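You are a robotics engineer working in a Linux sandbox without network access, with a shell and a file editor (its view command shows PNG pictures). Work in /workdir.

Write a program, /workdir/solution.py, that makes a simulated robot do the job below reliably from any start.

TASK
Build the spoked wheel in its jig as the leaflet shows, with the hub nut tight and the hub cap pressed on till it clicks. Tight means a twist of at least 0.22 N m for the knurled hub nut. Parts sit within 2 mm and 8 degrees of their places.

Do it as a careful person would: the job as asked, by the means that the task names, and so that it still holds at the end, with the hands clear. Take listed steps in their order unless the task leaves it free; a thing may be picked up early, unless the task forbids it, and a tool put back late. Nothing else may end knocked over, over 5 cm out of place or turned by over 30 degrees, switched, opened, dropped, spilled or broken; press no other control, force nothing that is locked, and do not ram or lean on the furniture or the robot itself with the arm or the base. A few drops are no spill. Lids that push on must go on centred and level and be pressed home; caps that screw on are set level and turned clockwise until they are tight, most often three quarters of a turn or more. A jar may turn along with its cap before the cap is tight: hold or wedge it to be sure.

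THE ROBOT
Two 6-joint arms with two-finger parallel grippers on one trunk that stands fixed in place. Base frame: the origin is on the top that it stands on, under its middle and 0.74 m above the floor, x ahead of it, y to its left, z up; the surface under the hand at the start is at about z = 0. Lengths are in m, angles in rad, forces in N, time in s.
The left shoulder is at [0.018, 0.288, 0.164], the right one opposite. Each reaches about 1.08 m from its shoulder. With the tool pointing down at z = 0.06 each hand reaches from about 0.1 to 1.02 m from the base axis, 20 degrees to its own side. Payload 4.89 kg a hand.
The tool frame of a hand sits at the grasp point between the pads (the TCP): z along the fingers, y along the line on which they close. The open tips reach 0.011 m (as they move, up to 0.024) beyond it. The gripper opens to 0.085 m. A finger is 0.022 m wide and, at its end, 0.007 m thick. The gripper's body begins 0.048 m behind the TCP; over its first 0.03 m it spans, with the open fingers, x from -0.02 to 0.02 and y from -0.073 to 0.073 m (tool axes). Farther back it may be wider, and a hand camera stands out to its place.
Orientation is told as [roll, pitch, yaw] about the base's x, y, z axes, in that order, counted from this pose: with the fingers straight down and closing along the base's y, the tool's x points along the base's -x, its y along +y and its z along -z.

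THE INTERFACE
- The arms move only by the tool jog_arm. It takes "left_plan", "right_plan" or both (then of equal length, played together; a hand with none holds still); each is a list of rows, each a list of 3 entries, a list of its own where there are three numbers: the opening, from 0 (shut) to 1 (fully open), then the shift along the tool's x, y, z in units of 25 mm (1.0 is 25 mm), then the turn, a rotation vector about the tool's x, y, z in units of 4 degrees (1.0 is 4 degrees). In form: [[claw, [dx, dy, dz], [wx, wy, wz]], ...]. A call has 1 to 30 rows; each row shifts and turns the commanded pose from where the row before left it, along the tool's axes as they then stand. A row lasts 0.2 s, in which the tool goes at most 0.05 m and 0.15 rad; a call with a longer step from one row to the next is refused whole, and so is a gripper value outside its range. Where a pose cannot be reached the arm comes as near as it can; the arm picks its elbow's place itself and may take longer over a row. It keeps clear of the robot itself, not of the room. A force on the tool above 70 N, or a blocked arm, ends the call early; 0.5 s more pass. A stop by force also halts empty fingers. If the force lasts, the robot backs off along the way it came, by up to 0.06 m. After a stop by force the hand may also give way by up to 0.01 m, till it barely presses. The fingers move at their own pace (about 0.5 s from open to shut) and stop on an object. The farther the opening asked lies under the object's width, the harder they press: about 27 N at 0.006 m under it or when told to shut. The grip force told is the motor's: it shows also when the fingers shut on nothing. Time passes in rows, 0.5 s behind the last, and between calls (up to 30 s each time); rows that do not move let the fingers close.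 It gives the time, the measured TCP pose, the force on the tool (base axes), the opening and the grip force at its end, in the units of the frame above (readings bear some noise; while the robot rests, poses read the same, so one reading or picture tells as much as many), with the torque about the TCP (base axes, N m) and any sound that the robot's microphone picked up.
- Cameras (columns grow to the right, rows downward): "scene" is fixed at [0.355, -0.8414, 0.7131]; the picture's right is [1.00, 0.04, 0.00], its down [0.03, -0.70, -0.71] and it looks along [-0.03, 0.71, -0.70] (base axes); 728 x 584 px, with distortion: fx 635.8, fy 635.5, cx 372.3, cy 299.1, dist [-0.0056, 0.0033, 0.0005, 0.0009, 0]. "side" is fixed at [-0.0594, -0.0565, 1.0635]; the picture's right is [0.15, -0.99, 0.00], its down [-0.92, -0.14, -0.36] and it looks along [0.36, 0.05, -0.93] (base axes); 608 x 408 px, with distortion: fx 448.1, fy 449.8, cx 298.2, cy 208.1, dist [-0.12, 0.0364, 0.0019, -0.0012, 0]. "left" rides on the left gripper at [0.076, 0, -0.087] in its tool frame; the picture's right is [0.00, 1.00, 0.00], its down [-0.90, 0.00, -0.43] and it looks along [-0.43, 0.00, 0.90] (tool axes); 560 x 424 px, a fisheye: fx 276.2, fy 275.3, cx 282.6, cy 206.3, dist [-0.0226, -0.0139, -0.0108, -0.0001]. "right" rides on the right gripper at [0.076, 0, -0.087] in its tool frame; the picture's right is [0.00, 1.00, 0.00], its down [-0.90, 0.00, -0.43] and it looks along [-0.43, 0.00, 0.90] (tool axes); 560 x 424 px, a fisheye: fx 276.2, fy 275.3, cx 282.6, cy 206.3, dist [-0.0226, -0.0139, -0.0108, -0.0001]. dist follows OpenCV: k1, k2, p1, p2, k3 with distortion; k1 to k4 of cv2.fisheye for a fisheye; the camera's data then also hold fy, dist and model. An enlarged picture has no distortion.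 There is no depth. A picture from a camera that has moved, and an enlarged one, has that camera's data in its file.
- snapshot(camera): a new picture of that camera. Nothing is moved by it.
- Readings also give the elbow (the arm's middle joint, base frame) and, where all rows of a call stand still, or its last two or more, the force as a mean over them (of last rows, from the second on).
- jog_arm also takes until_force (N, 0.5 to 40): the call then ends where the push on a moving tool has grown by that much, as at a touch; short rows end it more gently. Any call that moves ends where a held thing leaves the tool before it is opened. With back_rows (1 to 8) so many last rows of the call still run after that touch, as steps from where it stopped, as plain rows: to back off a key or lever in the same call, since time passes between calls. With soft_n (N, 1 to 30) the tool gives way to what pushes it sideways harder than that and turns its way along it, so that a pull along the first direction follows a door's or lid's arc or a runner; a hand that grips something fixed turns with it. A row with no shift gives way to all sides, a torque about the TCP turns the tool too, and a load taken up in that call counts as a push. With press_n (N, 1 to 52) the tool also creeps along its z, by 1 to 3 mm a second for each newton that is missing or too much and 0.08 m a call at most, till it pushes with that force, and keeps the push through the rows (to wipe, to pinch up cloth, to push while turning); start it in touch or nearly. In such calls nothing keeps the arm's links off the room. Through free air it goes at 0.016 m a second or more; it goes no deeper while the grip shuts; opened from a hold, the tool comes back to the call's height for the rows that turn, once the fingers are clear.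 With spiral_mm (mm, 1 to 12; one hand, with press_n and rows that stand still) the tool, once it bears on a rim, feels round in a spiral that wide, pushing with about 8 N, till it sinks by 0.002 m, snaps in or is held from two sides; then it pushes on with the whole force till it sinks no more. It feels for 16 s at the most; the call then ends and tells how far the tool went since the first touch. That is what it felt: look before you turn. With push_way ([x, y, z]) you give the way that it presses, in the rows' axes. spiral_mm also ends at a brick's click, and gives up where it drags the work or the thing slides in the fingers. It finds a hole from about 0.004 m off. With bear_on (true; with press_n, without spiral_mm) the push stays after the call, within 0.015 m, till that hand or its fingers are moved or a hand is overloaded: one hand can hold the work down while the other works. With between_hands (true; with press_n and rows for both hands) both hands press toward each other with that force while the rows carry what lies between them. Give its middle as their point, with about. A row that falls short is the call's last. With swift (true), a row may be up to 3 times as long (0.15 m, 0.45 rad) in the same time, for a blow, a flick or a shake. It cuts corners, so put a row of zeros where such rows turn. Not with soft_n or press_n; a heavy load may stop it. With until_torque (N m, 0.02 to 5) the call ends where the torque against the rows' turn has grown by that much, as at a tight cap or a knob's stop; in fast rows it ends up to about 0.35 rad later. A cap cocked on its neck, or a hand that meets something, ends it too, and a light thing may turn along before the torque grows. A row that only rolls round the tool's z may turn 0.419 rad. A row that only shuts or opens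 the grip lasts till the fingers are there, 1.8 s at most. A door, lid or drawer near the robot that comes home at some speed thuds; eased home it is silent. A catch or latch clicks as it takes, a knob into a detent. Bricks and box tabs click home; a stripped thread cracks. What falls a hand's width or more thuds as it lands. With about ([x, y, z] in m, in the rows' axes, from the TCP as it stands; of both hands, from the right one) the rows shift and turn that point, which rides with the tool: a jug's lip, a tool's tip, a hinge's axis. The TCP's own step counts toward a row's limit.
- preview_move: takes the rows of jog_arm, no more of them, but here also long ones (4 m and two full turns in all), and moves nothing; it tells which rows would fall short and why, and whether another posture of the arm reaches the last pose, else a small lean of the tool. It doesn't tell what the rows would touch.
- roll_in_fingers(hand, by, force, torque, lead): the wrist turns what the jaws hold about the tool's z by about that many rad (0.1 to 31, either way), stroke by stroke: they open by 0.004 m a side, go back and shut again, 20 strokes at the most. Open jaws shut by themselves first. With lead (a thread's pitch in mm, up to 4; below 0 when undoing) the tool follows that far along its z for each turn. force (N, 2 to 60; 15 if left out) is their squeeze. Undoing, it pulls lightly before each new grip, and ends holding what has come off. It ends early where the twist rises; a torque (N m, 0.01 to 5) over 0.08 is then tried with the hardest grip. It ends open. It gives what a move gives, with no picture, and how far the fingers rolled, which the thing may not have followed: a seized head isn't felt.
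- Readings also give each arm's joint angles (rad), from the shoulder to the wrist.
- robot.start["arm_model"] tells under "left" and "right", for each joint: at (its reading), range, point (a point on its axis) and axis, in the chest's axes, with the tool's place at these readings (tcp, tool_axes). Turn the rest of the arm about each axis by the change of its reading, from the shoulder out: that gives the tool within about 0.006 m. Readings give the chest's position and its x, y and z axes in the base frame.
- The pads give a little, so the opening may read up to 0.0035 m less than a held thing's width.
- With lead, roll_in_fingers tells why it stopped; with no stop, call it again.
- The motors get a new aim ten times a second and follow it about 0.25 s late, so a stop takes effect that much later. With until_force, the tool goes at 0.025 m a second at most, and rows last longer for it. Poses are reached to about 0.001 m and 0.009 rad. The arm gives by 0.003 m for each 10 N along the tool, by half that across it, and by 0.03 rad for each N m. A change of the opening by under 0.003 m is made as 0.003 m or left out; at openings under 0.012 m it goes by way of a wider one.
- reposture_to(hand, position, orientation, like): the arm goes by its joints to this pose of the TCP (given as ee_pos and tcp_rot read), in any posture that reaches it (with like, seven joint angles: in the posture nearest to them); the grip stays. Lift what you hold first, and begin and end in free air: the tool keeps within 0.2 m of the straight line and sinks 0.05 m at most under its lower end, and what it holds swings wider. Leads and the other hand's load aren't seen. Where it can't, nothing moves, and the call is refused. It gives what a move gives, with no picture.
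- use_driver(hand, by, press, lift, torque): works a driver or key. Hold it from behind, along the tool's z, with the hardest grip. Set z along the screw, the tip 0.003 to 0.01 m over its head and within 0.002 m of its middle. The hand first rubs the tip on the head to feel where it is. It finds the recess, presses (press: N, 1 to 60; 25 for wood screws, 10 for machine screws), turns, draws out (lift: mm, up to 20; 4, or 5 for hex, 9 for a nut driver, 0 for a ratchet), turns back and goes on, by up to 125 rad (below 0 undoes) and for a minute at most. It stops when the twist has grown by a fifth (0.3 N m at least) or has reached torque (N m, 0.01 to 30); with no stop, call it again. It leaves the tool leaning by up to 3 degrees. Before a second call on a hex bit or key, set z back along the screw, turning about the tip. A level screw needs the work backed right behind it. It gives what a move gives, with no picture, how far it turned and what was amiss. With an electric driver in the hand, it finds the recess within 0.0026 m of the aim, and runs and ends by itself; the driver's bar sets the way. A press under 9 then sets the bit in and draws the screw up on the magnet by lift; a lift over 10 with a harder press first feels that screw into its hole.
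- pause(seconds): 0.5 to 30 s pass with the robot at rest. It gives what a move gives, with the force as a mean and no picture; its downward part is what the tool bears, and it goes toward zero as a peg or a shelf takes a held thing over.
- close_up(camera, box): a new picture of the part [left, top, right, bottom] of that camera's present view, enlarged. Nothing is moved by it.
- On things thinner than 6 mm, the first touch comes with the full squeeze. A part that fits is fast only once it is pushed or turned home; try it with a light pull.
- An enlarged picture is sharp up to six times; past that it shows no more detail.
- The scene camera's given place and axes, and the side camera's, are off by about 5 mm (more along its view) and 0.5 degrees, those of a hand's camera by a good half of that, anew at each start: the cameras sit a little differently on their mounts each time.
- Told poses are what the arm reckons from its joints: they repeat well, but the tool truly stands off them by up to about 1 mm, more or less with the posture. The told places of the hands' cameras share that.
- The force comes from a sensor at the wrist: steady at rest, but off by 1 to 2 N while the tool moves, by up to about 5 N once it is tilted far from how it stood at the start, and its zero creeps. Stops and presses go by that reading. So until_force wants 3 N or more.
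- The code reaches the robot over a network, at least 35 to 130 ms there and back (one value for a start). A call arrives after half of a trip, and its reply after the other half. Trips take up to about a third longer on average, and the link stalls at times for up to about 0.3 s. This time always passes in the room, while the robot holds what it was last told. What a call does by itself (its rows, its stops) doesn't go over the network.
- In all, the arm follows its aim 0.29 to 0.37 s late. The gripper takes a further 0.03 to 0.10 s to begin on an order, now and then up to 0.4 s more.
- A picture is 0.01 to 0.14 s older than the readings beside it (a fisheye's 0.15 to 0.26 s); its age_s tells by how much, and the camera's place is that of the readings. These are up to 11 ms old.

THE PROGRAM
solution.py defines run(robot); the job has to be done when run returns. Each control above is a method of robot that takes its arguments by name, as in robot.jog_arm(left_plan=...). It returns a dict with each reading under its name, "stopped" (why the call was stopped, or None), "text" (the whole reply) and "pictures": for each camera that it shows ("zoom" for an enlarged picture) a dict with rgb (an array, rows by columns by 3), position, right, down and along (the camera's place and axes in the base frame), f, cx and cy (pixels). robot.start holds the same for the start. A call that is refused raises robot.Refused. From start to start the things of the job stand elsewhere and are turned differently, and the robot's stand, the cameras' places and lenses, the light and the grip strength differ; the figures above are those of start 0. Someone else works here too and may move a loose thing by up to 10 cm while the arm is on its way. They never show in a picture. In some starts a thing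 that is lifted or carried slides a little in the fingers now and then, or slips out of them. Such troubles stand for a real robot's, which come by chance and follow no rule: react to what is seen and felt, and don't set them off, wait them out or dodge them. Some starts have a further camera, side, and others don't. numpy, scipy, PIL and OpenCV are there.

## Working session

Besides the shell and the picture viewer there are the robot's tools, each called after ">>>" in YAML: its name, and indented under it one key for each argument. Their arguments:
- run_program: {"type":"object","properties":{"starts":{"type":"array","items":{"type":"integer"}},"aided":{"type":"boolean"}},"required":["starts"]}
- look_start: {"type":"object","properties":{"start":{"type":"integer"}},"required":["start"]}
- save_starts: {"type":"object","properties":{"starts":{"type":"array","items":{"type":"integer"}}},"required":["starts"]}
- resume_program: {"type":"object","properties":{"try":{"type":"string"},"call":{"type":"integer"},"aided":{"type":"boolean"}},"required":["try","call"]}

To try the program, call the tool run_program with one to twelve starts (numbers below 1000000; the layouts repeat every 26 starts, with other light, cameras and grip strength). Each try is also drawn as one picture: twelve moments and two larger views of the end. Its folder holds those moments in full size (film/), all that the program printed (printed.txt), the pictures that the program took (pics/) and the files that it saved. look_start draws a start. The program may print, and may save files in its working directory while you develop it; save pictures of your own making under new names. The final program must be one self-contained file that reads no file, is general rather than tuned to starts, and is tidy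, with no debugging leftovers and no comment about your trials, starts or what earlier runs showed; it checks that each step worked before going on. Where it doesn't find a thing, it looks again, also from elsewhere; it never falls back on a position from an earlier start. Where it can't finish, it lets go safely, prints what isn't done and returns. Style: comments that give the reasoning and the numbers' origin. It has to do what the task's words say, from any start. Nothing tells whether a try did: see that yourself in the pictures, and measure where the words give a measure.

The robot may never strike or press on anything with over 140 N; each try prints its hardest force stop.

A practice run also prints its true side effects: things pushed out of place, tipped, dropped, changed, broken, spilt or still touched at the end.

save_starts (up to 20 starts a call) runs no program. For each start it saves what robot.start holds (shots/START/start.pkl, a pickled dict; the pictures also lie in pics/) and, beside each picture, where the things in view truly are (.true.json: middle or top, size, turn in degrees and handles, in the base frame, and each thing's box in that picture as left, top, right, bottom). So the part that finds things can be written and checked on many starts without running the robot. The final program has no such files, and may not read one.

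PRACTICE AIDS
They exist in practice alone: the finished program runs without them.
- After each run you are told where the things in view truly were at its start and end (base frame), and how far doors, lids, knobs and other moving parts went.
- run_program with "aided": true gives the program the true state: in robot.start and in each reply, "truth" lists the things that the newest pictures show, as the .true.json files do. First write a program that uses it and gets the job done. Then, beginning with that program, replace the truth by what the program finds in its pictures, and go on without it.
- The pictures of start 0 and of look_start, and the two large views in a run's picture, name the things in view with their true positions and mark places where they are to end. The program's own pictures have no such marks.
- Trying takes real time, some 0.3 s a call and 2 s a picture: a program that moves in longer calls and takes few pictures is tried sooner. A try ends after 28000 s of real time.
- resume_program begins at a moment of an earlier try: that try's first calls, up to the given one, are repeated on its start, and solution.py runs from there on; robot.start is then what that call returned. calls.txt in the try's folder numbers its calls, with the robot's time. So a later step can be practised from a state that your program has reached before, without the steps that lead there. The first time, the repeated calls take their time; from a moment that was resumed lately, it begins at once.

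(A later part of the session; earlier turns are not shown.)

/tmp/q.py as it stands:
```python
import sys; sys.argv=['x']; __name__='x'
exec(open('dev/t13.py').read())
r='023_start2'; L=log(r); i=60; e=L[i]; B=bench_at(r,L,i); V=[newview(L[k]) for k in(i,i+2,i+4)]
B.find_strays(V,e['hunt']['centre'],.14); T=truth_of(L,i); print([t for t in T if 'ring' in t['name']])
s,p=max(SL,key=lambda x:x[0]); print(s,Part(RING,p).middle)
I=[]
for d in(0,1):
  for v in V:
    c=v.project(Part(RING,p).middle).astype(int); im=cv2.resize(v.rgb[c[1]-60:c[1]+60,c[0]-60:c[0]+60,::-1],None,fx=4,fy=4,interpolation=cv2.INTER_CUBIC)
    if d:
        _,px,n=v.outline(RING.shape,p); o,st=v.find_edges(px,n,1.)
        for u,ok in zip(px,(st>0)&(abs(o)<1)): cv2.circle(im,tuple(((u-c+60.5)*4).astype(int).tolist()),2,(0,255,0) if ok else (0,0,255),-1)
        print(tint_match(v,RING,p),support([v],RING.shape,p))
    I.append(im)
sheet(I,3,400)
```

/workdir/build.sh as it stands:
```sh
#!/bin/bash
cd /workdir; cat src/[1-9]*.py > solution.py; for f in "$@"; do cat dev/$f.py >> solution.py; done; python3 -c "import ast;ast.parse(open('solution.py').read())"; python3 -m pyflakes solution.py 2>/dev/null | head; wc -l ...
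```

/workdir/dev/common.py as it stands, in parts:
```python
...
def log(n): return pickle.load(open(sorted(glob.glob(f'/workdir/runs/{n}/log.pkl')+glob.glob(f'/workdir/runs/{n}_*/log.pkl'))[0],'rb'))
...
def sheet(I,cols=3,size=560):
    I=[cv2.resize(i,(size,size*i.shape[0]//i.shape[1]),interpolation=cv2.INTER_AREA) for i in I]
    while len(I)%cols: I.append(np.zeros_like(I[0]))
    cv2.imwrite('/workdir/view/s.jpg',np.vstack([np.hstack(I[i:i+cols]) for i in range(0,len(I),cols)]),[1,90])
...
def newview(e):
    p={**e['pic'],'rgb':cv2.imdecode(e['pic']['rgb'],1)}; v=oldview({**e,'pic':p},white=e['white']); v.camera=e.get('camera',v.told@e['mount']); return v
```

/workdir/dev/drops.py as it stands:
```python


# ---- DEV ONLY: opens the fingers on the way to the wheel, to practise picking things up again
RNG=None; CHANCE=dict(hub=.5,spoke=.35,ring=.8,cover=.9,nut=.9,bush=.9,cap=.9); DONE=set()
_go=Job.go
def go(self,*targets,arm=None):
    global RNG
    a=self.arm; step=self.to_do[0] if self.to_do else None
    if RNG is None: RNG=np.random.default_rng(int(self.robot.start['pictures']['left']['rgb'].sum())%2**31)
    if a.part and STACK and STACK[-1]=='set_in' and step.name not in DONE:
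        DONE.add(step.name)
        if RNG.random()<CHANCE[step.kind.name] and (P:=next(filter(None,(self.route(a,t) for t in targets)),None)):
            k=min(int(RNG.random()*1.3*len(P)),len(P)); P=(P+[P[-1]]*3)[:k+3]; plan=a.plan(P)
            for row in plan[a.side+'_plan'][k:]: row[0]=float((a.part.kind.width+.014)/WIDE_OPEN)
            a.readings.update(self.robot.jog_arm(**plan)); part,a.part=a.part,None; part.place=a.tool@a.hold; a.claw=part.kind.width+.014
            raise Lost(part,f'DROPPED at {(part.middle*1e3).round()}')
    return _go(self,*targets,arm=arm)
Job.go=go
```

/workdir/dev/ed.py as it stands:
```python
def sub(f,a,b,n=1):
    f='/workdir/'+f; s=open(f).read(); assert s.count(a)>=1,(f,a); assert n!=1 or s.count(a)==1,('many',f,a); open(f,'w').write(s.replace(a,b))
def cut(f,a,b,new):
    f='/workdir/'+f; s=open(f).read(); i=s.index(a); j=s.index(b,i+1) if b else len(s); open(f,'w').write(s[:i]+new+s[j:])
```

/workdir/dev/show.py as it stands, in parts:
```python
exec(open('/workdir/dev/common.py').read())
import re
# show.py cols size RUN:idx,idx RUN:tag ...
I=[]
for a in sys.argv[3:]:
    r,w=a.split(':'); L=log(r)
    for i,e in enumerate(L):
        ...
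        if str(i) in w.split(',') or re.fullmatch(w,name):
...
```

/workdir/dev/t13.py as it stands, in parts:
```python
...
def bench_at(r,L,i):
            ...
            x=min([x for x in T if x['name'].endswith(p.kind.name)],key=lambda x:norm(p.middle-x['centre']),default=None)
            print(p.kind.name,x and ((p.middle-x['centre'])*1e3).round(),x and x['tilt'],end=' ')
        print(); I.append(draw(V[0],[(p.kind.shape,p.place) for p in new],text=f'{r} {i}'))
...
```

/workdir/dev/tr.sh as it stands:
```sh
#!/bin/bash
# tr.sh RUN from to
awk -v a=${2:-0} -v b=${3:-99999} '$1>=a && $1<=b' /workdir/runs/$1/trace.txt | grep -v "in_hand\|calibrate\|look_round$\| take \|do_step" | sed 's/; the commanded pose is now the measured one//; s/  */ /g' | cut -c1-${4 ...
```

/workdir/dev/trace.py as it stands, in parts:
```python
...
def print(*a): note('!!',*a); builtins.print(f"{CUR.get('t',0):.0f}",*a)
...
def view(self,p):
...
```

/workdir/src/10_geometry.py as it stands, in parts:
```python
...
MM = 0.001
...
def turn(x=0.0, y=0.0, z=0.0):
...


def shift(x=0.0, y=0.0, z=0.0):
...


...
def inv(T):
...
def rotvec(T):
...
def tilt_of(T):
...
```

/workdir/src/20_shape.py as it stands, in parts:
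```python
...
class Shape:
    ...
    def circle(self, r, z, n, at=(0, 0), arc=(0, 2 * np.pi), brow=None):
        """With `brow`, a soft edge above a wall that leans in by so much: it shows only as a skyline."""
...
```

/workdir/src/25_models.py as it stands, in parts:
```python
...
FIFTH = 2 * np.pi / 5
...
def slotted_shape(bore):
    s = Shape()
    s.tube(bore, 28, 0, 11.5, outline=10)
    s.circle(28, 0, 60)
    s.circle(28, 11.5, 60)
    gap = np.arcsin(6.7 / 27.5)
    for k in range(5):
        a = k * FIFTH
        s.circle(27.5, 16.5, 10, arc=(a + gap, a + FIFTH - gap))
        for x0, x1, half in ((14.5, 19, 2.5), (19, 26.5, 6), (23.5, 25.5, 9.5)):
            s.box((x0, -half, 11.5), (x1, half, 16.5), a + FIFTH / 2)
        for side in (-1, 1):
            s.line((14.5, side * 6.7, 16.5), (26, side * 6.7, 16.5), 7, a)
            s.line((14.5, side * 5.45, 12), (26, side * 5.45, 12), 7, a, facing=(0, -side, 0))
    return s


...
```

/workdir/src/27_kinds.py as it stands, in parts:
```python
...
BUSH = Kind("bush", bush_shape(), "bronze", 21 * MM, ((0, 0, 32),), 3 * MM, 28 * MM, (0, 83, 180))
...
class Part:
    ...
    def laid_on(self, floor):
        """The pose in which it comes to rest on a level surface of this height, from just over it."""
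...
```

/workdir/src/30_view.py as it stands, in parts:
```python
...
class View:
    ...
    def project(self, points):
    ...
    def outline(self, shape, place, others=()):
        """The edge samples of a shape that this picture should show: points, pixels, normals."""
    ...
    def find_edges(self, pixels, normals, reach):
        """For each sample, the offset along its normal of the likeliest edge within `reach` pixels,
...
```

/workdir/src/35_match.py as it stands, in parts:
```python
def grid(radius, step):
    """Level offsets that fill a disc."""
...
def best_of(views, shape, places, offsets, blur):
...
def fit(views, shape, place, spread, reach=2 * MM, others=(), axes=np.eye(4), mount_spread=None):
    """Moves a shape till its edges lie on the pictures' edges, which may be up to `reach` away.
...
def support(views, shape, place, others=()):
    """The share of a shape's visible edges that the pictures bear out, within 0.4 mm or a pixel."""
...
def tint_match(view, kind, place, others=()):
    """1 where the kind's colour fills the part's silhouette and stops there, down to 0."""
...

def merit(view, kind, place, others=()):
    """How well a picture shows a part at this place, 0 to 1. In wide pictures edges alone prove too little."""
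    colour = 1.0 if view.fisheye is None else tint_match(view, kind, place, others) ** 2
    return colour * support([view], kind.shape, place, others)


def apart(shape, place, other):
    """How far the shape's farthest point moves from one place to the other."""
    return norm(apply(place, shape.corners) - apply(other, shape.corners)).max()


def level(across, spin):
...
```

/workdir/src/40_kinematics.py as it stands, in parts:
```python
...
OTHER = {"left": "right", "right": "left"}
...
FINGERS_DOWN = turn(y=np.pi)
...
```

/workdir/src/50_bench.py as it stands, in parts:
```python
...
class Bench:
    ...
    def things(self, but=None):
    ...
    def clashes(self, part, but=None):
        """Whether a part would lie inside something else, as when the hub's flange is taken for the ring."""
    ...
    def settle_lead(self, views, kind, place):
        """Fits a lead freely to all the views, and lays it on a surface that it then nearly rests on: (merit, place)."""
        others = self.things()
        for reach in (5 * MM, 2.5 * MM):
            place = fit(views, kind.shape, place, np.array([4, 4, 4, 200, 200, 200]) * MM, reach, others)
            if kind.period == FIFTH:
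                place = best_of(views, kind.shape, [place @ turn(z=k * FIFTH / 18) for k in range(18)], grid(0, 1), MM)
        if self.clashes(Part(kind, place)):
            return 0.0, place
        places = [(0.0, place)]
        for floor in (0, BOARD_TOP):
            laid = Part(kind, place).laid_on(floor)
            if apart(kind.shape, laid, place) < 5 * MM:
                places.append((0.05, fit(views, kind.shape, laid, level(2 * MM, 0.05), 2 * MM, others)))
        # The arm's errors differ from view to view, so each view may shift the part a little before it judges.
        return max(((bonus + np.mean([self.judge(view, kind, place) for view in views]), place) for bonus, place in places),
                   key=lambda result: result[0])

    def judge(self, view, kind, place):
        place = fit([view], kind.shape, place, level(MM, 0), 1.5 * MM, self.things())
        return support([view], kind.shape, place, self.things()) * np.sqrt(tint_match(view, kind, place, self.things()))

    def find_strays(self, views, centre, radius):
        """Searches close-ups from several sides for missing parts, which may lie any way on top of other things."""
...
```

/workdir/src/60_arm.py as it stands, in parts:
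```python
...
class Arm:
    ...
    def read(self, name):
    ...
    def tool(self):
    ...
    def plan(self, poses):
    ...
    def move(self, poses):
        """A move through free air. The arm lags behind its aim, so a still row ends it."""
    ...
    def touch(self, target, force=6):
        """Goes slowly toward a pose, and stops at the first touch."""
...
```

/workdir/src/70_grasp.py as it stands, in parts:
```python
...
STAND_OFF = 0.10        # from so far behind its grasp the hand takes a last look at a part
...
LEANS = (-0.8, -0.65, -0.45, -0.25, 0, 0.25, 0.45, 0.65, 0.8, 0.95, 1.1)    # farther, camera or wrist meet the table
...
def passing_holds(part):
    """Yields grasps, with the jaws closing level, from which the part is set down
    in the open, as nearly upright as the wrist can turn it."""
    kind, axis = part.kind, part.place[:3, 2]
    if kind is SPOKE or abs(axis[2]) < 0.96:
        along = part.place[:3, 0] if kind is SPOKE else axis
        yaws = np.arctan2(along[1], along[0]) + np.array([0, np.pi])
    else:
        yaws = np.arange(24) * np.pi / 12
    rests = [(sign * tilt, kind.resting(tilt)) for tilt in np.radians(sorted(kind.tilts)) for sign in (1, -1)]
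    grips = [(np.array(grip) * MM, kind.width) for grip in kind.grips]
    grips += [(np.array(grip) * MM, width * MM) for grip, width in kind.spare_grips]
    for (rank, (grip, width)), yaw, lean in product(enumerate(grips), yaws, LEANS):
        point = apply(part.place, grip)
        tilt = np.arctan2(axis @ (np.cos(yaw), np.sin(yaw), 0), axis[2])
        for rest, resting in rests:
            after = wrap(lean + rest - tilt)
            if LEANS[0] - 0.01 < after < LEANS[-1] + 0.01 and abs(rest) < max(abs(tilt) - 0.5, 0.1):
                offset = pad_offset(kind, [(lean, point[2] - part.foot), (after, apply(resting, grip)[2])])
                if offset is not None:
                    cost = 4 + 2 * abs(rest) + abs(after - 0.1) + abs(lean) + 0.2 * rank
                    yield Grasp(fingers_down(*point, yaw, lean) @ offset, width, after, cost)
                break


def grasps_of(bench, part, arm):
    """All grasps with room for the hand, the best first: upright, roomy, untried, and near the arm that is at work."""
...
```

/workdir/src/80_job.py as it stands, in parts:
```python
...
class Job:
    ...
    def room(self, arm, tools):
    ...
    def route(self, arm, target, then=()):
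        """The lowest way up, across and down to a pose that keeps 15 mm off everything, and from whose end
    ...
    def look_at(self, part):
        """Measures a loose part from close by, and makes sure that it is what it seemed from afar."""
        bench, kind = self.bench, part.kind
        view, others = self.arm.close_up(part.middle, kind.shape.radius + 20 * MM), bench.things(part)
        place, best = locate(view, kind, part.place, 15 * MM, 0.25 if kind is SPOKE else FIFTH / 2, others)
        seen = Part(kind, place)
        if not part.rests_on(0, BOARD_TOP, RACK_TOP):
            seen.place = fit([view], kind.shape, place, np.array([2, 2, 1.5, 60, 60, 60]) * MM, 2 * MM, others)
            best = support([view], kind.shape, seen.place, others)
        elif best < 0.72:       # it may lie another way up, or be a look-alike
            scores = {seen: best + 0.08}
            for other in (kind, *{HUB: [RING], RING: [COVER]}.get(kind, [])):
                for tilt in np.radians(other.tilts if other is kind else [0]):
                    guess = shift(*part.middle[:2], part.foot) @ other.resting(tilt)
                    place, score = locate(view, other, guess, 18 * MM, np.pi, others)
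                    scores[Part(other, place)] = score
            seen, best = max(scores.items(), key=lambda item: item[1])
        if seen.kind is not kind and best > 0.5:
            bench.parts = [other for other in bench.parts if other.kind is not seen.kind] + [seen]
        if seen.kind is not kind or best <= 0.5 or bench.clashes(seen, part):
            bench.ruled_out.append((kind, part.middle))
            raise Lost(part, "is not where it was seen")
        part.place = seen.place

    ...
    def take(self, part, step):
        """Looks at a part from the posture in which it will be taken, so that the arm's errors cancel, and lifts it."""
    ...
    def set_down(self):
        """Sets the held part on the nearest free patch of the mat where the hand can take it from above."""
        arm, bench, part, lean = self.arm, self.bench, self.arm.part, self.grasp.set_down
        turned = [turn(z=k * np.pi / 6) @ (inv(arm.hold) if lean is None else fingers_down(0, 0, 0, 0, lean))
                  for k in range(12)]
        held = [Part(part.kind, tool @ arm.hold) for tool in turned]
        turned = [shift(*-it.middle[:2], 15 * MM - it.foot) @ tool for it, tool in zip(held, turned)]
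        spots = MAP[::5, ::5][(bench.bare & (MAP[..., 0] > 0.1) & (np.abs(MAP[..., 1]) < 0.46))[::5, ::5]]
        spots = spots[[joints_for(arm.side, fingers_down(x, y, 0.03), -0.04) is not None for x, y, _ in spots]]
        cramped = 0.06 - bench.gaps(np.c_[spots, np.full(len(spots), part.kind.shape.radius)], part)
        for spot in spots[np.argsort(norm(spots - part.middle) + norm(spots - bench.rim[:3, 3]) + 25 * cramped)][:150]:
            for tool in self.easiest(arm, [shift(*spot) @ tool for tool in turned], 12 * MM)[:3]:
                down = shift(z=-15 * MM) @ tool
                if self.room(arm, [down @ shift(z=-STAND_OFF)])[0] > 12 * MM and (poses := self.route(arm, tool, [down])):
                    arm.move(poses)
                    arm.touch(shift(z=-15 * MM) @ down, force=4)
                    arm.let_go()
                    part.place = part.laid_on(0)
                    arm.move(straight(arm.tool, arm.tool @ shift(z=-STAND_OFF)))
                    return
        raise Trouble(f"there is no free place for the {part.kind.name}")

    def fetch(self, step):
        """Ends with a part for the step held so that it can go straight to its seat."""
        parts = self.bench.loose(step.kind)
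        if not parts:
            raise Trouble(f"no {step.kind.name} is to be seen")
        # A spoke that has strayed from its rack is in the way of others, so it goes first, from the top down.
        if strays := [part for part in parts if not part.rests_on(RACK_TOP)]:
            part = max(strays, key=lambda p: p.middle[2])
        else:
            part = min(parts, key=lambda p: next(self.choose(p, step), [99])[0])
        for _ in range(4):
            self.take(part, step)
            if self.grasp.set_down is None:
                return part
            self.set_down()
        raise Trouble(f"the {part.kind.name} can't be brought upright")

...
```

View /workdir/view/s.jpg

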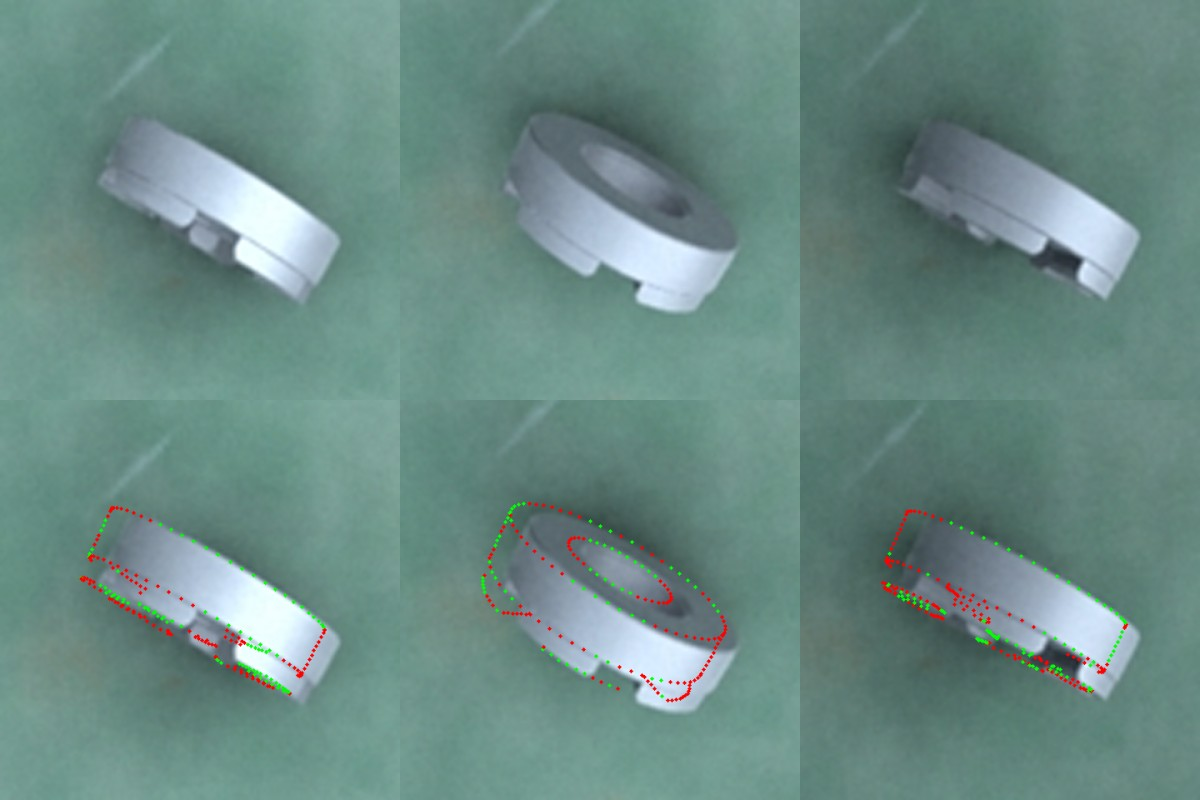

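```bash
cd /workdir && sed -i 's/s.tube(bore, 28, 0, 11.5, outline=10)/s.tube(bore, 28, 0, 11.5, outline=7)/' src/25_models.py && cat > /tmp/e6.py <<'E'
exec(open('/workdir/dev/ed.py').read())
cut('src/50_bench.py','''        others = self.things()
        for reach in (5 * MM, 2.5 * MM):''','        if self.clashes(Part(kind, place)):','''        others, spread = self.things(), np.array([4, 4, 4, 200, 200, 200]) * MM
        place = fit(views, kind.shape, place, spread, 5 * MM, others)
        spun = [place @ turn(z=k * FIFTH / 18) for k in range(18 if kind.period == FIFTH else 1)]
        place = best_of(views, kind.shape, spun, grid(9 * MM, 1.5 * MM), MM)
        place = fit(views, kind.shape, place, spread, 2.5 * MM, others)
''')
E
python3 /tmp/e6.py; python3 /tmp/q.py; (python3 dev/t13.py 023_start2:21,48 023_start13 2>&1 | cut -c1-260) &  python3 dev/t13.py 023_start21 2>&1 | cut -c1-260; wait
```

```text
[{'name': 'slotted hub ring', 'centre': [0.443, 0.273, 0.028], 'size': [0.056, 0.056, 0.016], 'yaw': 150.0, 'tilt': 90, 'foot_top_z': [-0.01, 0.066]}]
0.5756632488046225 [0.442 0.274 0.028]
1.0 0.43859649122807015
1.0 0.6888888888888889
1.0 0.47533632286995514
023_start21 11 22s [(0.85, 0), (0.85, 0), (0.85, 0), (0.52, 177), (0.44, 149), (0.43, 151)] hub [ 1. -0. -0.] 0 
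023_start21 28 12s [(1.04, 0), (0.63, 20), (0.57, 0), (0.43, 32), (0.37, 21), (0.31, 34)] spoke [-0. -1.  0.] 0 
023_start21 35 13s [(1.05, 0), (0.58, 24), (0.55, 0), (0.52, 0), (0.39, 31), (0.32, 22)] spoke [ 0.  0. -0.] 0 
023_start2 21 13s [(0.98, 9), (0.5, 8), (0.49, 9), (0.43, 23), (0.4, 12), (0.3, 30)] spoke [ 0.  1. -1.] 171 
023_start2 48 16s [(0.76, 0), (0.76, 0), (0.59, 173), (0.57, 174), (0.33, 25), (0.31, 171)] ring [-0.  1.  0.] 0 
023_start13 11 22s [(0.81, 0), (0.81, 0), (0.81, 0), (0.46, 149), (0.39, 153), (0.38, 165)] hub [-0.  1. -0.] 0 
023_start13 23 11s [(0.99, 2), (0.99, 2), (0.99, 2), (0.99, 2), (0.56, 12), (0.42, 27)] spoke [-0.  1.  1.] 0 
```

```bash
cd /workdir && cat > /tmp/e7.py <<'E'
exec(open('/workdir/dev/ed.py').read())
sub('src/80_job.py','''                if self.room(arm, [down @ shift(z=-STAND_OFF)])[0] > 12 * MM and (poses := self.route(arm, tool, [down])):
                    arm.move(poses)
''','''                part.place = Part(part.kind, down @ arm.hold).laid_on(0)
                handy = self.room(arm, [down @ shift(z=-STAND_OFF)])[0] > 12 * MM and len(grasps_of(bench, part, arm)) > 1
                if handy and (poses := self.route(arm, tool, [down])):
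                    arm.move(poses)
''')
sub('src/80_job.py','where the hand can take it from above."""','where a hand can take it again."""')
sub('dev/drops.py',"P=(P+[P[-1]]*3)[:k+3]; plan=a.plan(P)","P=[a.tool]+P; P=P[:k+1]+[P[k]@shift(*(inv(P[k])@P[min(k+1,len(P)-1)])[:3,3]*.3)]*3; k+=1; plan=a.plan(P)")
E
python3 /tmp/e7.py; ./build.sh trace nuttest; cat dev/nuttest.py
```

```text
1952 solution.py

_sg=Spy.__getattr__
def sg(s,n):
    g=_sg(s,n)
    if n!='roll_in_fingers': return g
    def h(**k):
        r=g(**k)
        if r['stopped']:
            a=CUR['job'].arm; a.readings.update(r); a.grip(NUT.width-SQUEEZE); T=a.tool; out=[]
            for i in range(1,12):
                U=T@turn(z=.012*i); a.follow([U,U]); q=a.read('wrist_torque')[2]; out.append(f"{rotvec(inv(T)@a.tool)[2]:.3f}:{q:.2f}")
                if abs(q)>.27: break
            print('twist',*out); a.follow([T,T]); a.grip(.062)
        return r
    return h
Spy.__getattr__=sg
```

```bash
cd /workdir && ./build.sh trace
```

```text
1936 solution.py
```

>>> run_program:
  starts: [11,13,23,5]

```text
start 11: the program ran to its end; ended at 880 s after 519 calls; force stops 0; side effects: none; picture: runs/024_start11/film.png
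truly, at the start (base frame, m): wheel hub middle [0.187, 0.401, 0.031], turned -13.0 degrees; slotted hub ring middle [0.463, 0.276, 0.008], turned -67.0 degrees; hub cover middle [0.551, -0.388, 0.005], turned -77.0 degrees; steel spoke middle [0.127, 0.291, 0.022], turned 30.0 degrees; steel spoke middle [0.147, 0.257, 0.022], turned 30.0 degrees; steel spoke middle [0.168, 0.224, 0.022], turned 32.0 degrees; steel spoke middle [0.188, 0.191, 0.022], turned 33.0 degrees; steel spoke middle [0.208, 0.157, 0.022], turned 32.0 degrees; steel spoke middle [0.264, -0.254, 0.022], turned -4.0 degrees; steel spoke middle [0.26, -0.292, 0.022], turned -6.0 degrees; steel spoke middle [0.256, -0.331, 0.022], turned -7.0 degrees; steel spoke middle [0.253, -0.37, 0.022], turned -6.0 degrees; steel spoke middle [0.249, -0.409, 0.022], turned -4.0 degrees; flanged axle bush middle [0.141, -0.245, 0.018], turned -139.0 degrees; knurled hub nut middle [0.376, -0.468, 0.006], turned -111.0 degrees; domed hub cap middle [0.293, -0.489, 0.012], turned 49.0 degrees
truly, at the end (base frame, m): wheel hub middle [0.306, -0.035, 0.046], turned -91.0 degrees; slotted hub ring middle [0.306, -0.036, 0.04], turned -55.0 degrees; hub cover middle [0.306, -0.035, 0.052], turned -31.0 degrees; steel spoke middle [0.258, -0.07, 0.029], turned -143.0 degrees; steel spoke middle [0.355, 0.0, 0.046], turned 37.0 degrees; steel spoke middle [0.325, -0.092, 0.029], turned -71.0 degrees; steel spoke middle [0.325, 0.022, 0.029], turned 72.0 degrees; steel spoke middle [0.258, 0.0, 0.029], turned 144.0 degrees; steel spoke middle [0.367, -0.035, 0.029], turned 1.0 degrees; steel spoke middle [0.288, 0.022, 0.046], turned 108.0 degrees; steel spoke middle [0.246, -0.035, 0.046], turned -180.0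 degrees; steel spoke middle [0.355, -0.071, 0.046], turned -35.0 degrees; steel spoke middle [0.288, -0.092, 0.046], turned -107.0 degrees; flanged axle bush middle [0.306, -0.035, 0.067], turned -116.0 degrees; knurled hub nut middle [0.306, -0.035, 0.062], turned -62.0 degrees; domed hub cap middle [0.306, -0.035, 0.081], turned 72.0 degrees
880 The wheel is built, the nut is tight and the cap has clicked.
880 END left 0 cpu 88 refusals 62

start 13: the program ran to its end; ended at 778 s after 436 calls; force stops 0; side effects: none; picture: runs/024_start13/film.png
truly, at the start (base frame, m): wheel hub middle [0.356, 0.279, 0.031], turned -166.0 degrees; slotted hub ring middle [0.193, 0.428, 0.008], turned 0.0 degrees; hub cover middle [0.316, -0.471, 0.005], turned 7.0 degrees; steel spoke middle [0.153, 0.284, 0.022], turned -24.0 degrees; steel spoke middle [0.138, 0.248, 0.022], turned -24.0 degrees; steel spoke middle [0.122, 0.212, 0.022], turned -23.0 degrees; steel spoke middle [0.107, 0.176, 0.022], turned -22.0 degrees; steel spoke middle [0.092, 0.14, 0.022], turned -23.0 degrees; steel spoke middle [0.23, -0.192, 0.022], turned 0.0 degrees; steel spoke middle [0.229, -0.231, 0.022], turned -2.0 degrees; steel spoke middle [0.228, -0.27, 0.022], turned -3.0 degrees; steel spoke middle [0.227, -0.308, 0.022], turned -2.0 degrees; steel spoke middle [0.225, -0.347, 0.022], turned -1.0 degrees; flanged axle bush middle [0.45, -0.008, 0.018], turned 166.0 degrees; knurled hub nut middle [0.406, -0.249, 0.006], turned 109.0 degrees; domed hub cap middle [0.426, -0.349, 0.012], turned 36.0 degrees
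truly, at the end (base frame, m): wheel hub middle [0.306, -0.035, 0.046], turned -162.0 degrees; slotted hub ring middle [0.306, -0.034, 0.04], turned -55.0 degrees; hub cover middle [0.305, -0.035, 0.052], turned 28.0 degrees; steel spoke middle [0.366, -0.035, 0.029], turned 1.0 degrees; steel spoke middle [0.256, 0.001, 0.029], turned 144.0 degrees; steel spoke middle [0.257, -0.07, 0.029], turned -144.0 degrees; steel spoke middle [0.324, 0.024, 0.029], turned 73.0 degrees; steel spoke middle [0.246, -0.034, 0.046], turned -179.0 degrees; steel spoke middle [0.324, -0.092, 0.029], turned -71.0 degrees; steel spoke middle [0.288, 0.024, 0.046], turned 108.0 degrees; steel spoke middle [0.355, 0.001, 0.046], turned 37.0 degrees; steel spoke middle [0.287, -0.092, 0.046], turned -107.0 degrees; steel spoke middle [0.355, -0.07, 0.046], turned -35.0 degrees; flanged axle bush middle [0.306, -0.034, 0.067], turned 144.0 degrees; knurled hub nut middle [0.306, -0.035, 0.062], turned 90.0 degrees; domed hub cap middle [0.306, -0.035, 0.081], turned 36.0 degrees
778 The wheel is built, the nut is tight and the cap has clicked.
778 END left 0 cpu 89 refusals 2

start 23: the program ran to its end; ended at 2893 s after 1515 calls; force stops 0; side effects: none; picture: runs/024_start23/film.png
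truly, at the start (base frame, m): wheel hub middle [0.327, 0.371, 0.031], turned 96.0 degrees; slotted hub ring middle [0.508, 0.244, 0.008], turned 98.0 degrees; hub cover middle [0.415, -0.201, 0.005], turned -103.0 degrees; steel spoke middle [0.216, 0.278, 0.022], turned 3.0 degrees; steel spoke middle [0.219, 0.239, 0.022], turned 3.0 degrees; steel spoke middle [0.222, 0.2, 0.022], turned 5.0 degrees; steel spoke middle [0.225, 0.162, 0.022], turned 6.0 degrees; steel spoke middle [0.228, 0.123, 0.022], turned 4.0 degrees; steel spoke middle [0.141, -0.197, 0.022], turned 25.0 degrees; steel spoke middle [0.157, -0.233, 0.022], turned 24.0 degrees; steel spoke middle [0.173, -0.268, 0.022], turned 23.0 degrees; steel spoke middle [0.189, -0.304, 0.022], turned 24.0 degrees; steel spoke middle [0.205, -0.339, 0.022], turned 25.0 degrees; flanged axle bush middle [0.369, -0.196, 0.009], turned 123.0 degrees; knurled hub nut middle [0.382, -0.391, 0.006], turned -138.0 degrees; domed hub cap middle [0.293, -0.432, 0.012], turned -83.0 degrees
truly, at the end (base frame, m): wheel hub middle [0.306, -0.035, 0.046], turned 55.0 degrees; slotted hub ring middle [0.306, -0.035, 0.04], turned 93.0 degrees; hub cover middle [0.307, -0.035, 0.052], turned -101.0 degrees; steel spoke middle [0.258, -0.072, 0.029], turned -142.0 degrees; steel spoke middle [0.326, -0.092, 0.029], turned -71.0 degrees; steel spoke middle [0.257, 0.0, 0.029], turned 146.0 degrees; steel spoke middle [0.324, 0.023, 0.029], turned 73.0 degrees; steel spoke middle [0.367, -0.034, 0.029], turned 1.0 degrees; steel spoke middle [0.354, 0.002, 0.046], turned 38.0 degrees; steel spoke middle [0.286, 0.022, 0.046], turned 110.0 degrees; steel spoke middle [0.289, -0.093, 0.046], turned -106.0 degrees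; steel spoke middle [0.357, -0.069, 0.046], turned -34.0 degrees; steel spoke middle [0.246, -0.037, 0.046], turned -178.0 degrees; flanged axle bush middle [0.369, -0.197, 0.009], turned 123.0 degrees; knurled hub nut middle [0.306, -0.035, 0.062], turned -127.0 degrees; domed hub cap middle [0.293, -0.432, 0.012], turned -83.0 degrees
394 ring: the ring slipped out of the fingers
461 upper spoke 1: the spoke slipped out of the fingers
598 upper spoke 3: the spoke slipped out of the fingers
954 bush: the bush seems to lie where no hand can get at it
1169 bush: the bush is not where it was seen
1703 bush: no bush is to be seen
2280 bush: no bush is to be seen
2829 bush: no bush is to be seen
2871 bush: the bush seems to lie where no hand can get at it
2892 Not done: bush, cap
2892 END left 2 cpu 1475 refusals 0

start 5: the program ran to its end; ended at 766 s after 430 calls; force stops 0; side effects: none; picture: runs/024_start5/film.png
truly, at the start (base frame, m): wheel hub middle [0.329, 0.382, 0.031], turned 158.0 degrees; slotted hub ring middle [0.366, 0.214, 0.008], turned -32.0 degrees; hub cover middle [0.361, -0.245, 0.005], turned 25.0 degrees; steel spoke middle [0.22, 0.308, 0.022], turned -18.0 degrees; steel spoke middle [0.209, 0.271, 0.022], turned -17.0 degrees; steel spoke middle [0.198, 0.233, 0.022], turned -16.0 degrees; steel spoke middle [0.187, 0.196, 0.022], turned -15.0 degrees; steel spoke middle [0.176, 0.158, 0.022], turned -16.0 degrees; steel spoke middle [0.206, -0.219, 0.022], turned 1.0 degrees; steel spoke middle [0.206, -0.258, 0.022], turned 0.0 degrees; steel spoke middle [0.206, -0.297, 0.022], turned -1.0 degrees; steel spoke middle [0.206, -0.336, 0.022], turned 0.0 degrees; steel spoke middle [0.206, -0.375, 0.022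], turned 1.0 degrees; flanged axle bush middle [0.046, -0.154, 0.018], turned 114.0 degrees; knurled hub nut middle [0.445, -0.322, 0.006], turned 170.0 degrees; domed hub cap middle [0.387, -0.395, 0.012], turned -153.0 degrees
truly, at the end (base frame, m): wheel hub middle [0.256, -0.035, 0.046], turned 124.0 degrees; slotted hub ring middle [0.256, -0.035, 0.04], turned -57.0 degrees; hub cover middle [0.255, -0.035, 0.052], turned 22.0 degrees; steel spoke middle [0.316, -0.035, 0.029], turned 0.0 degrees; steel spoke middle [0.207, -0.07, 0.029], turned -143.0 degrees; steel spoke middle [0.274, -0.092, 0.029], turned -71.0 degrees; steel spoke middle [0.275, 0.022, 0.029], turned 72.0 degrees; steel spoke middle [0.208, 0.001, 0.029], turned 144.0 degrees; steel spoke middle [0.305, 0.0, 0.046], turned 37.0 degrees; steel spoke middle [0.238, 0.023, 0.046], turned 109.0 degrees; steel spoke middle [0.237, -0.092, 0.046], turned -107.0 degrees; steel spoke middle [0.304, -0.07, 0.046], turned -36.0 degrees; steel spoke middle [0.196, -0.034, 0.046], turned -179.0 degrees; knurled hub nut middle [0.256, -0.035, 0.062], turned 147.0 degrees; domed hub cap middle [0.256, -0.035, 0.081], turned -153.0 degrees; spoke rack middle [0.198, 0.233, 0.01], turned -106.0 degrees
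766 The wheel is built, the nut is tight and the cap has clicked.
766 END left 0 cpu 94 refusals 0
```

```bash
cd /workdir && grep -n "parts\b" runs/024_start23/trace.txt | head -3 | cut -c1-500; dev/tr.sh 024_start23 950 1300; dev/tr.sh 024_start23 2829 2900; python3 dev/show.py 3 520 024_start23:0,1,2
```

```text
9:  51.9   parts 15 hub[326 370  31] ring[507 244   8] cover[ 414 -202    4] nut[ 381 -393    5] cap[ 297 -433   10] spoke[ 188 -305   22] spoke[224 161  22] spoke[ 204 -341   22] spoke[ 173 -269   22] spoke[218 239  22] spoke[221 200  22] spoke[215 278  22] spoke[227 122  22] spoke[ 157 -234   22] spoke[ 141 -198   22]
12:  93.2   parts 15 
15: 133.3   parts 15 
 954.2 !! bush: the bush seems to lie where no hand can get at it
 954.2 look_round 
 969.1 strays #123 [ 368.9 -196.3 20. ] gone [] new [] [0.46, 0.46, 0.36, 0.28] 18s
 969.1 parts 15 
 969.1 look_round 
1002.0 strays #129 [ 305.5 -235.3 20. ] gone [] new [] [0.45, 0.42, 0.39, 0.28] 18s
1002.0 parts 15 
1002.0 look_round 
1038.5 strays #135 [ 505.5 -235.3 20. ] gone [] new [] [0.21, 0.2, 0.13, 0.07] 7s
1038.5 parts 15 
1038.5 look_round 
1064.1 strays #141 [305.5 -35.3 20. ] gone [] new [] [0.31, 0.27, 0.23, 0.15] 24s
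1064.1 parts 15 
1064.1 look_round 
1100.2 strays #147 [505.5 -35.3 20. ] gone [] new [] [0.27, 0.21, 0.18, 0.15] 19s
1100.2 parts 15 
1100.2 look_round 
1134.8 strays #153 [ 305.5 -435.3 20. ] gone [] new [] [0.33, 0.25, 0.25, 0.23] 19s
1134.8 parts 16 bush[ 420 -137 24]
1168.9 #158 look_at bush [ 431.9 -129.2 21.5] yaw -105.1 tilt 83.0 sup 0.33 
1168.9 #158 look_at bush [ 414.8 -117.7 14.5] yaw 0.0 tilt 0.0 sup 0.27 
1168.9 #158 look_at bush [ 430.3 -154.4 21.5] yaw 156.2 tilt 83.0 sup 0.42 
1168.9 #158 look_at bush [ 426.9 -153.2 50.5] yaw 180.0 tilt 180.0 sup 0.38 
1168.9 !! bush: the bush is not where it was seen
1168.9 look_round 
1180.2 strays #160 [ 420. -136.5 20. ] gone [] new [] [0.44, 0.44, 0.24, 0.23] 21s
1180.2 parts 15 
1180.2 look_round 
1215.8 strays #166 [ 505.5 -235.3 20. ] gone [] new [] [0.46, 0.34, 0.32, 0.23] 9s
1215.8 parts 15 
1215.8 look_round 
1242.3 strays #172 [505.5 -35.3 20. ] gone [] new [] [0.37, 0.31, 0.26, 0.0] 15s
1242.3 parts 15 
1242.3 look_round 
1269.3 strays #178 [ 305.5 -235.3 20. ] gone [] new [] [0.39, 0.38, 0.19, 0.0] 23s
1269.3 parts 15 
1269.3 look_round 
2871.1 strays #520 [ 420. -136.5 20. ] gone [] new ['bush [ 368.4 -196.8 9.2] yaw -173 tilt 83'] [0.5, 0.5, 0.31, 0.23] 16s
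2871.1 !! bush: the bush seems to lie where no hand can get at it
2892.5 !! Not done: bush, cap
2892.5 !! END left 2 cpu 1475 refusals 0
```

View /workdir/view/s.jpg

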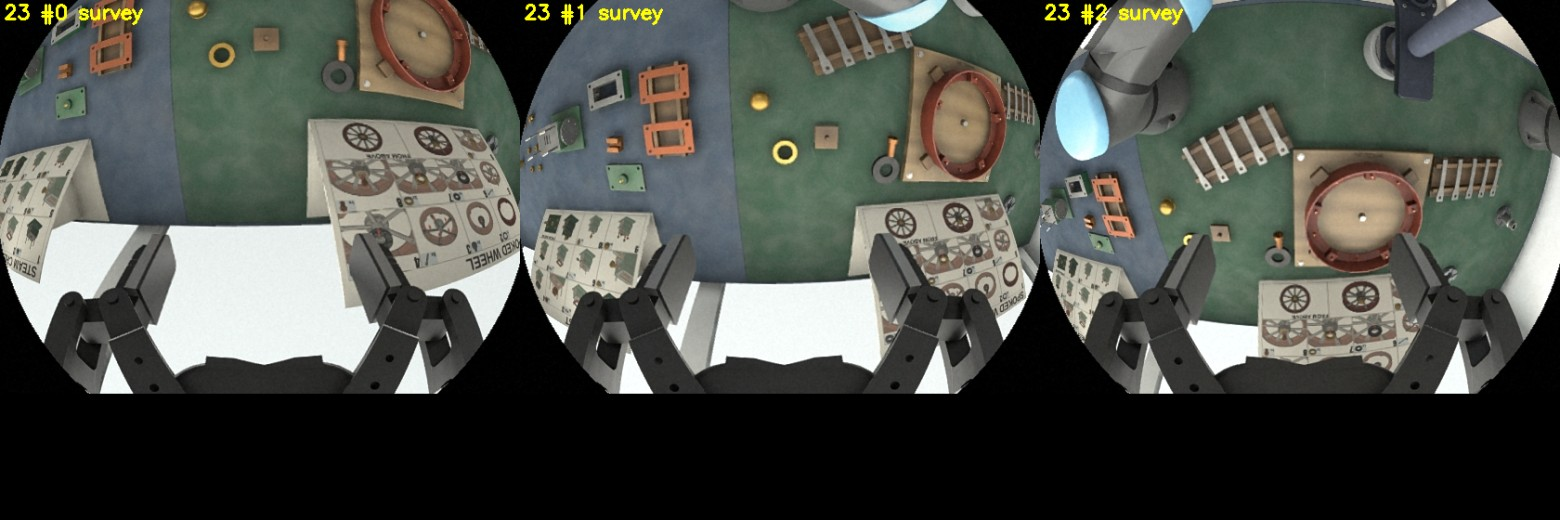

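```bash
cd /workdir && dev/tr.sh 024_start23 50 200 | head -12; cat > /tmp/q.py <<'E'
import sys; sys.argv=['x']; __name__='x'
exec(open('dev/t13.py').read())
r='024_start23'; L=log(r); i=123; e=L[i]; B=bench_at(r,L,i); V=[newview(L[k]) for k in(i,i+2,i+4)]
B.find_strays(V,e['hunt']['centre'],.14); K=BUSH
s,p=max(SL,key=lambda x:x[0]); print(s,Part(K,p).middle)
I=[]
for d in(0,1):
  for v in V:
    c=v.project(Part(K,p).middle).astype(int); im=cv2.resize(v.rgb[c[1]-40:c[1]+40,c[0]-40:c[0]+40,::-1],None,fx=5,fy=5,interpolation=cv2.INTER_CUBIC)
    if d:
        _,px,n=v.outline(K.shape,p); o,st=v.find_edges(px,n,1.)
        for u,ok in zip(px,(st>0)&(abs(o)<1)): cv2.circle(im,tuple(((u-c+40.5)*5).astype(int).tolist()),2,(0,255,0) if ok else (0,0,255),-1)
        print(tint_match(v,K,p),support([v],K.shape,p))
    I.append(im)
sheet(I,6,260)
B.parts=[q for q in B.parts if q.kind is not K]; part=Part(K,p); B.parts.append(part)
H=list(passing_holds(part)); print(len(H))
for h in H:
    print(np.round(rotvec(h.tool@FINGERS_DOWN),2),round(h.set_down,2),[ (B.room(s,[h.tool,h.tool@shift(z=-.03),h.tool@shift(z=-.1)],h.width+.007,part,clutter=False)*1e3).round(1) for s in OTHER])
E
python3 /tmp/q.py
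```

```text
 51.9 mount [ 0.2 -0.2 6.7] [0.6 4.9 3.1]
 51.9 parts 15 hub[326 370 31] ring[507 244 8] cover[ 414 -202 4] nut[ 381 -393 5] cap[ 297 -433 10] spoke[ 188 -305 22] spoke[224 161 22] spoke[ 204 -341 22] spoke[ 173 -269 22] spoke[218 239 22] spoke[221 200
 51.9 look_round 
 93.2 strays #10 [305.9 -35. 20. ] gone [] new [] [0.25, 0.0, 0.0, 0.0] 57s
 93.2 parts 15 
 93.2 look_round 
 133.3 strays #16 [305.9 -35. 20. ] gone [] new [] [0.17, 0.14, 0.06, 0.0] 32s
 133.3 parts 15 
 133.3 look_round 
 174.7 strays #22 [ 305.9 -235. 20. ] gone [] new ['bush [ 368.9 -196.3 9.2] yaw 179 tilt 83'] [0.59, 0.58, 0.34, 0.29] 22s
0.4638368120651585 [ 0.369 -0.196  0.009]
1.0 0.38095238095238093
1.0 0.4881889763779528
1.0 0.3333333333333333
7
[ 0.98  0.03 -2.91] -0.8 [array([-2.6, 10.6, 45.2]), array([-1000., -1000., -1000.])]
[ 1.2   0.04 -2.83] -0.65 [array([-6.8,  5.2, 41.1]), array([-1000., -1000., -1000.])]
[ 1.41  0.05 -2.74] -0.5 [array([-11.3,   2.1,  28.1]), array([-1000., -1000., -1000.])]
[ 1.61  0.06 -2.63] -0.35 [array([-35.5, -16.4,  15.3]), array([-1000., -1000., -1000.])]
[ 0.03 -0.8   0.07] 0.65 [array([-6.8,  5.2, 41.1]), array([-1000., -1000., -1000.])]
[ 0.02 -0.65  0.07] 0.8 [array([-2.6, 10.6, 45.2]), array([-1000., -1000., -1000.])]
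[ 0.02 -0.45  0.07] 1.0 [array([-1.3, 18.5, 51.2]), array([-1.3, 16.4, 19.3])]
```

View /workdir/view/s.jpg

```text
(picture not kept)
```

```bash
cd /workdir && cat > /tmp/e8.py <<'E'
exec(open('/workdir/dev/ed.py').read())
sub('src/70_grasp.py',"if LEANS[0] - 0.01 < after < LEANS[-1] + 0.01 and abs(rest) < max(abs(tilt) - 0.5, 0.1):","if LEANS[0] - 0.01 < after < LEANS[-1] + 0.01:")
sub('src/70_grasp.py',"""                    cost = 4 + 2 * abs(rest) + abs(after - 0.1) + abs(lean) + 0.2 * rank
""","""                    no_better = abs(rest) > max(abs(tilt) - 0.5, 0.1)
                    cost = 4 + 2 * abs(rest) + 3 * no_better + abs(after - 0.1) + abs(lean) + 0.2 * rank
""")
cut('src/80_job.py',"                part.place = Part(part.kind, down @ arm.hold).laid_on(0)","                    arm.move(poses)\n                    arm.touch(shift(z=-15",'''                part.place = Part(part.kind, down @ arm.hold).laid_on(0)
                if (self.room(arm, [down @ shift(z=-STAND_OFF)])[0] > 12 * MM
                        and any(grasp.cost < max(self.grasp.cost - 1, 4) for grasp in grasps_of(bench, part, arm))
                        and (poses := self.route(arm, tool, [down]))):
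''')
sub('src/80_job.py','where a hand can take it again."""','where a hand can take it better."""')
sub('src/80_job.py',"        for _ in range(4):\n            self.take(part, step)","        for _ in range(5):\n            self.take(part, step)")
cut('src/35_match.py','def merit(','def apart','''def merit(view, kind, place, others=()):
    """How well a picture shows a part at this place, 0 to 1."""
    edges = support([view], kind.shape, place, others)
    if view.fisheye is not None:        # in wide pictures edges alone prove too little
        return edges * tint_match(view, kind, place, others) ** 2
    if kind.material != "steel" and tilt_of(place) > 0.5:       # on their sides, the shiny parts have soft edges
        return np.sqrt(edges) * tint_match(view, kind, place, others) ** 2
    return edges


''')
sub('src/50_bench.py',"return support([view], kind.shape, place, self.things()) * np.sqrt(","return merit(view, kind, place, self.things()) * np.sqrt(")
sub('src/80_job.py',"best = support([view], kind.shape, seen.place, others)","best = merit(view, kind, seen.place, others)")
E
python3 /tmp/e8.py; (python3 dev/t13.py 024_start23:10,22,123,129,135,141 2>&1 | cut -c1-260) &  python3 dev/t13.py 024_start23:147,153,160,166,172,178,520 2>&1 | cut -c1-260; wait
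```

```text
024_start23 147 16s [(0.5, 148), (0.24, 62), (0.23, 146), (0.18, 39), (0.09, 85), (0.05, 143)] bush None None 
024_start23 153 15s [(0.18, 95), (0.1, 58), (0.07, 123), (0.06, 132), (0.05, 99), (0.01, 97)] 
024_start23 160 18s [(0.67, 83), (0.67, 83), (0.46, 138), (0.39, 83), (0.26, 153), (0.21, 163)] bush None None 
024_start23 166 7s [(0.66, 83), (0.52, 67), (0.47, 95), (0.4, 65), (0.39, 151), (0.31, 163)] bush None None 
024_start23 172 11s [(0.6, 50), (0.45, 139), (0.12, 97), (0.0, 17), (0.0, 30), (0.0, 29)] bush None None 
024_start23 178 18s [(0.63, 83), (0.52, 83), (0.06, 157), (0.0, 15), (0.0, 57), (0.0, 57)] bush None None 
024_start23 520 15s [(0.72, 83), (0.72, 83), (0.38, 79), (0.36, 168), (0.0, 2), (0.0, 13)] bush None None 
024_start23 10 46s [(0.1, 180), (0.0, 2), (0.0, 39), (0.0, 28), (0.0, 43), (0.0, 67)] 
024_start23 22 20s [(0.77, 83), (0.77, 83), (0.41, 79), (0.21, 95), (0.18, 170), (0.18, 179)] bush None None 
024_start23 123 14s [(0.69, 83), (0.69, 83), (0.51, 138), (0.48, 83), (0.25, 157), (0.0, 15)] bush None None 
024_start23 129 15s [(0.68, 83), (0.66, 83), (0.53, 113), (0.44, 97), (0.29, 163), (0.2, 94)] bush None None 
024_start23 135 6s [(0.4, 149), (0.32, 158), (0.06, 99), (0.01, 71), (0.0, 42), (0.0, 27)] 
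024_start23 141 18s [(0.2, 104), (0.2, 69), (0.16, 100), (0.09, 127), (0.09, 122), (0.02, 109)] 
```

```bash
cd /workdir && sed -i 's/print(p.kind.name,x and/print(p.kind.name,(p.middle*1e3).round(),x and/' dev/t13.py && python3 dev/t13.py 024_start23:147,172,166 2>&1 | cut -c1-260
```

```text
024_start23 147 15s [(0.5, 148), (0.24, 62), (0.23, 146), (0.18, 39), (0.09, 85), (0.05, 143)] bush [ 427. -147.   27.] None None 
024_start23 166 7s [(0.66, 83), (0.52, 67), (0.47, 95), (0.4, 65), (0.39, 151), (0.31, 163)] bush [ 368. -201.    9.] None None 
024_start23 172 11s [(0.6, 50), (0.45, 139), (0.12, 97), (0.0, 17), (0.0, 30), (0.0, 29)] bush [ 427. -138.   20.] None None 
```

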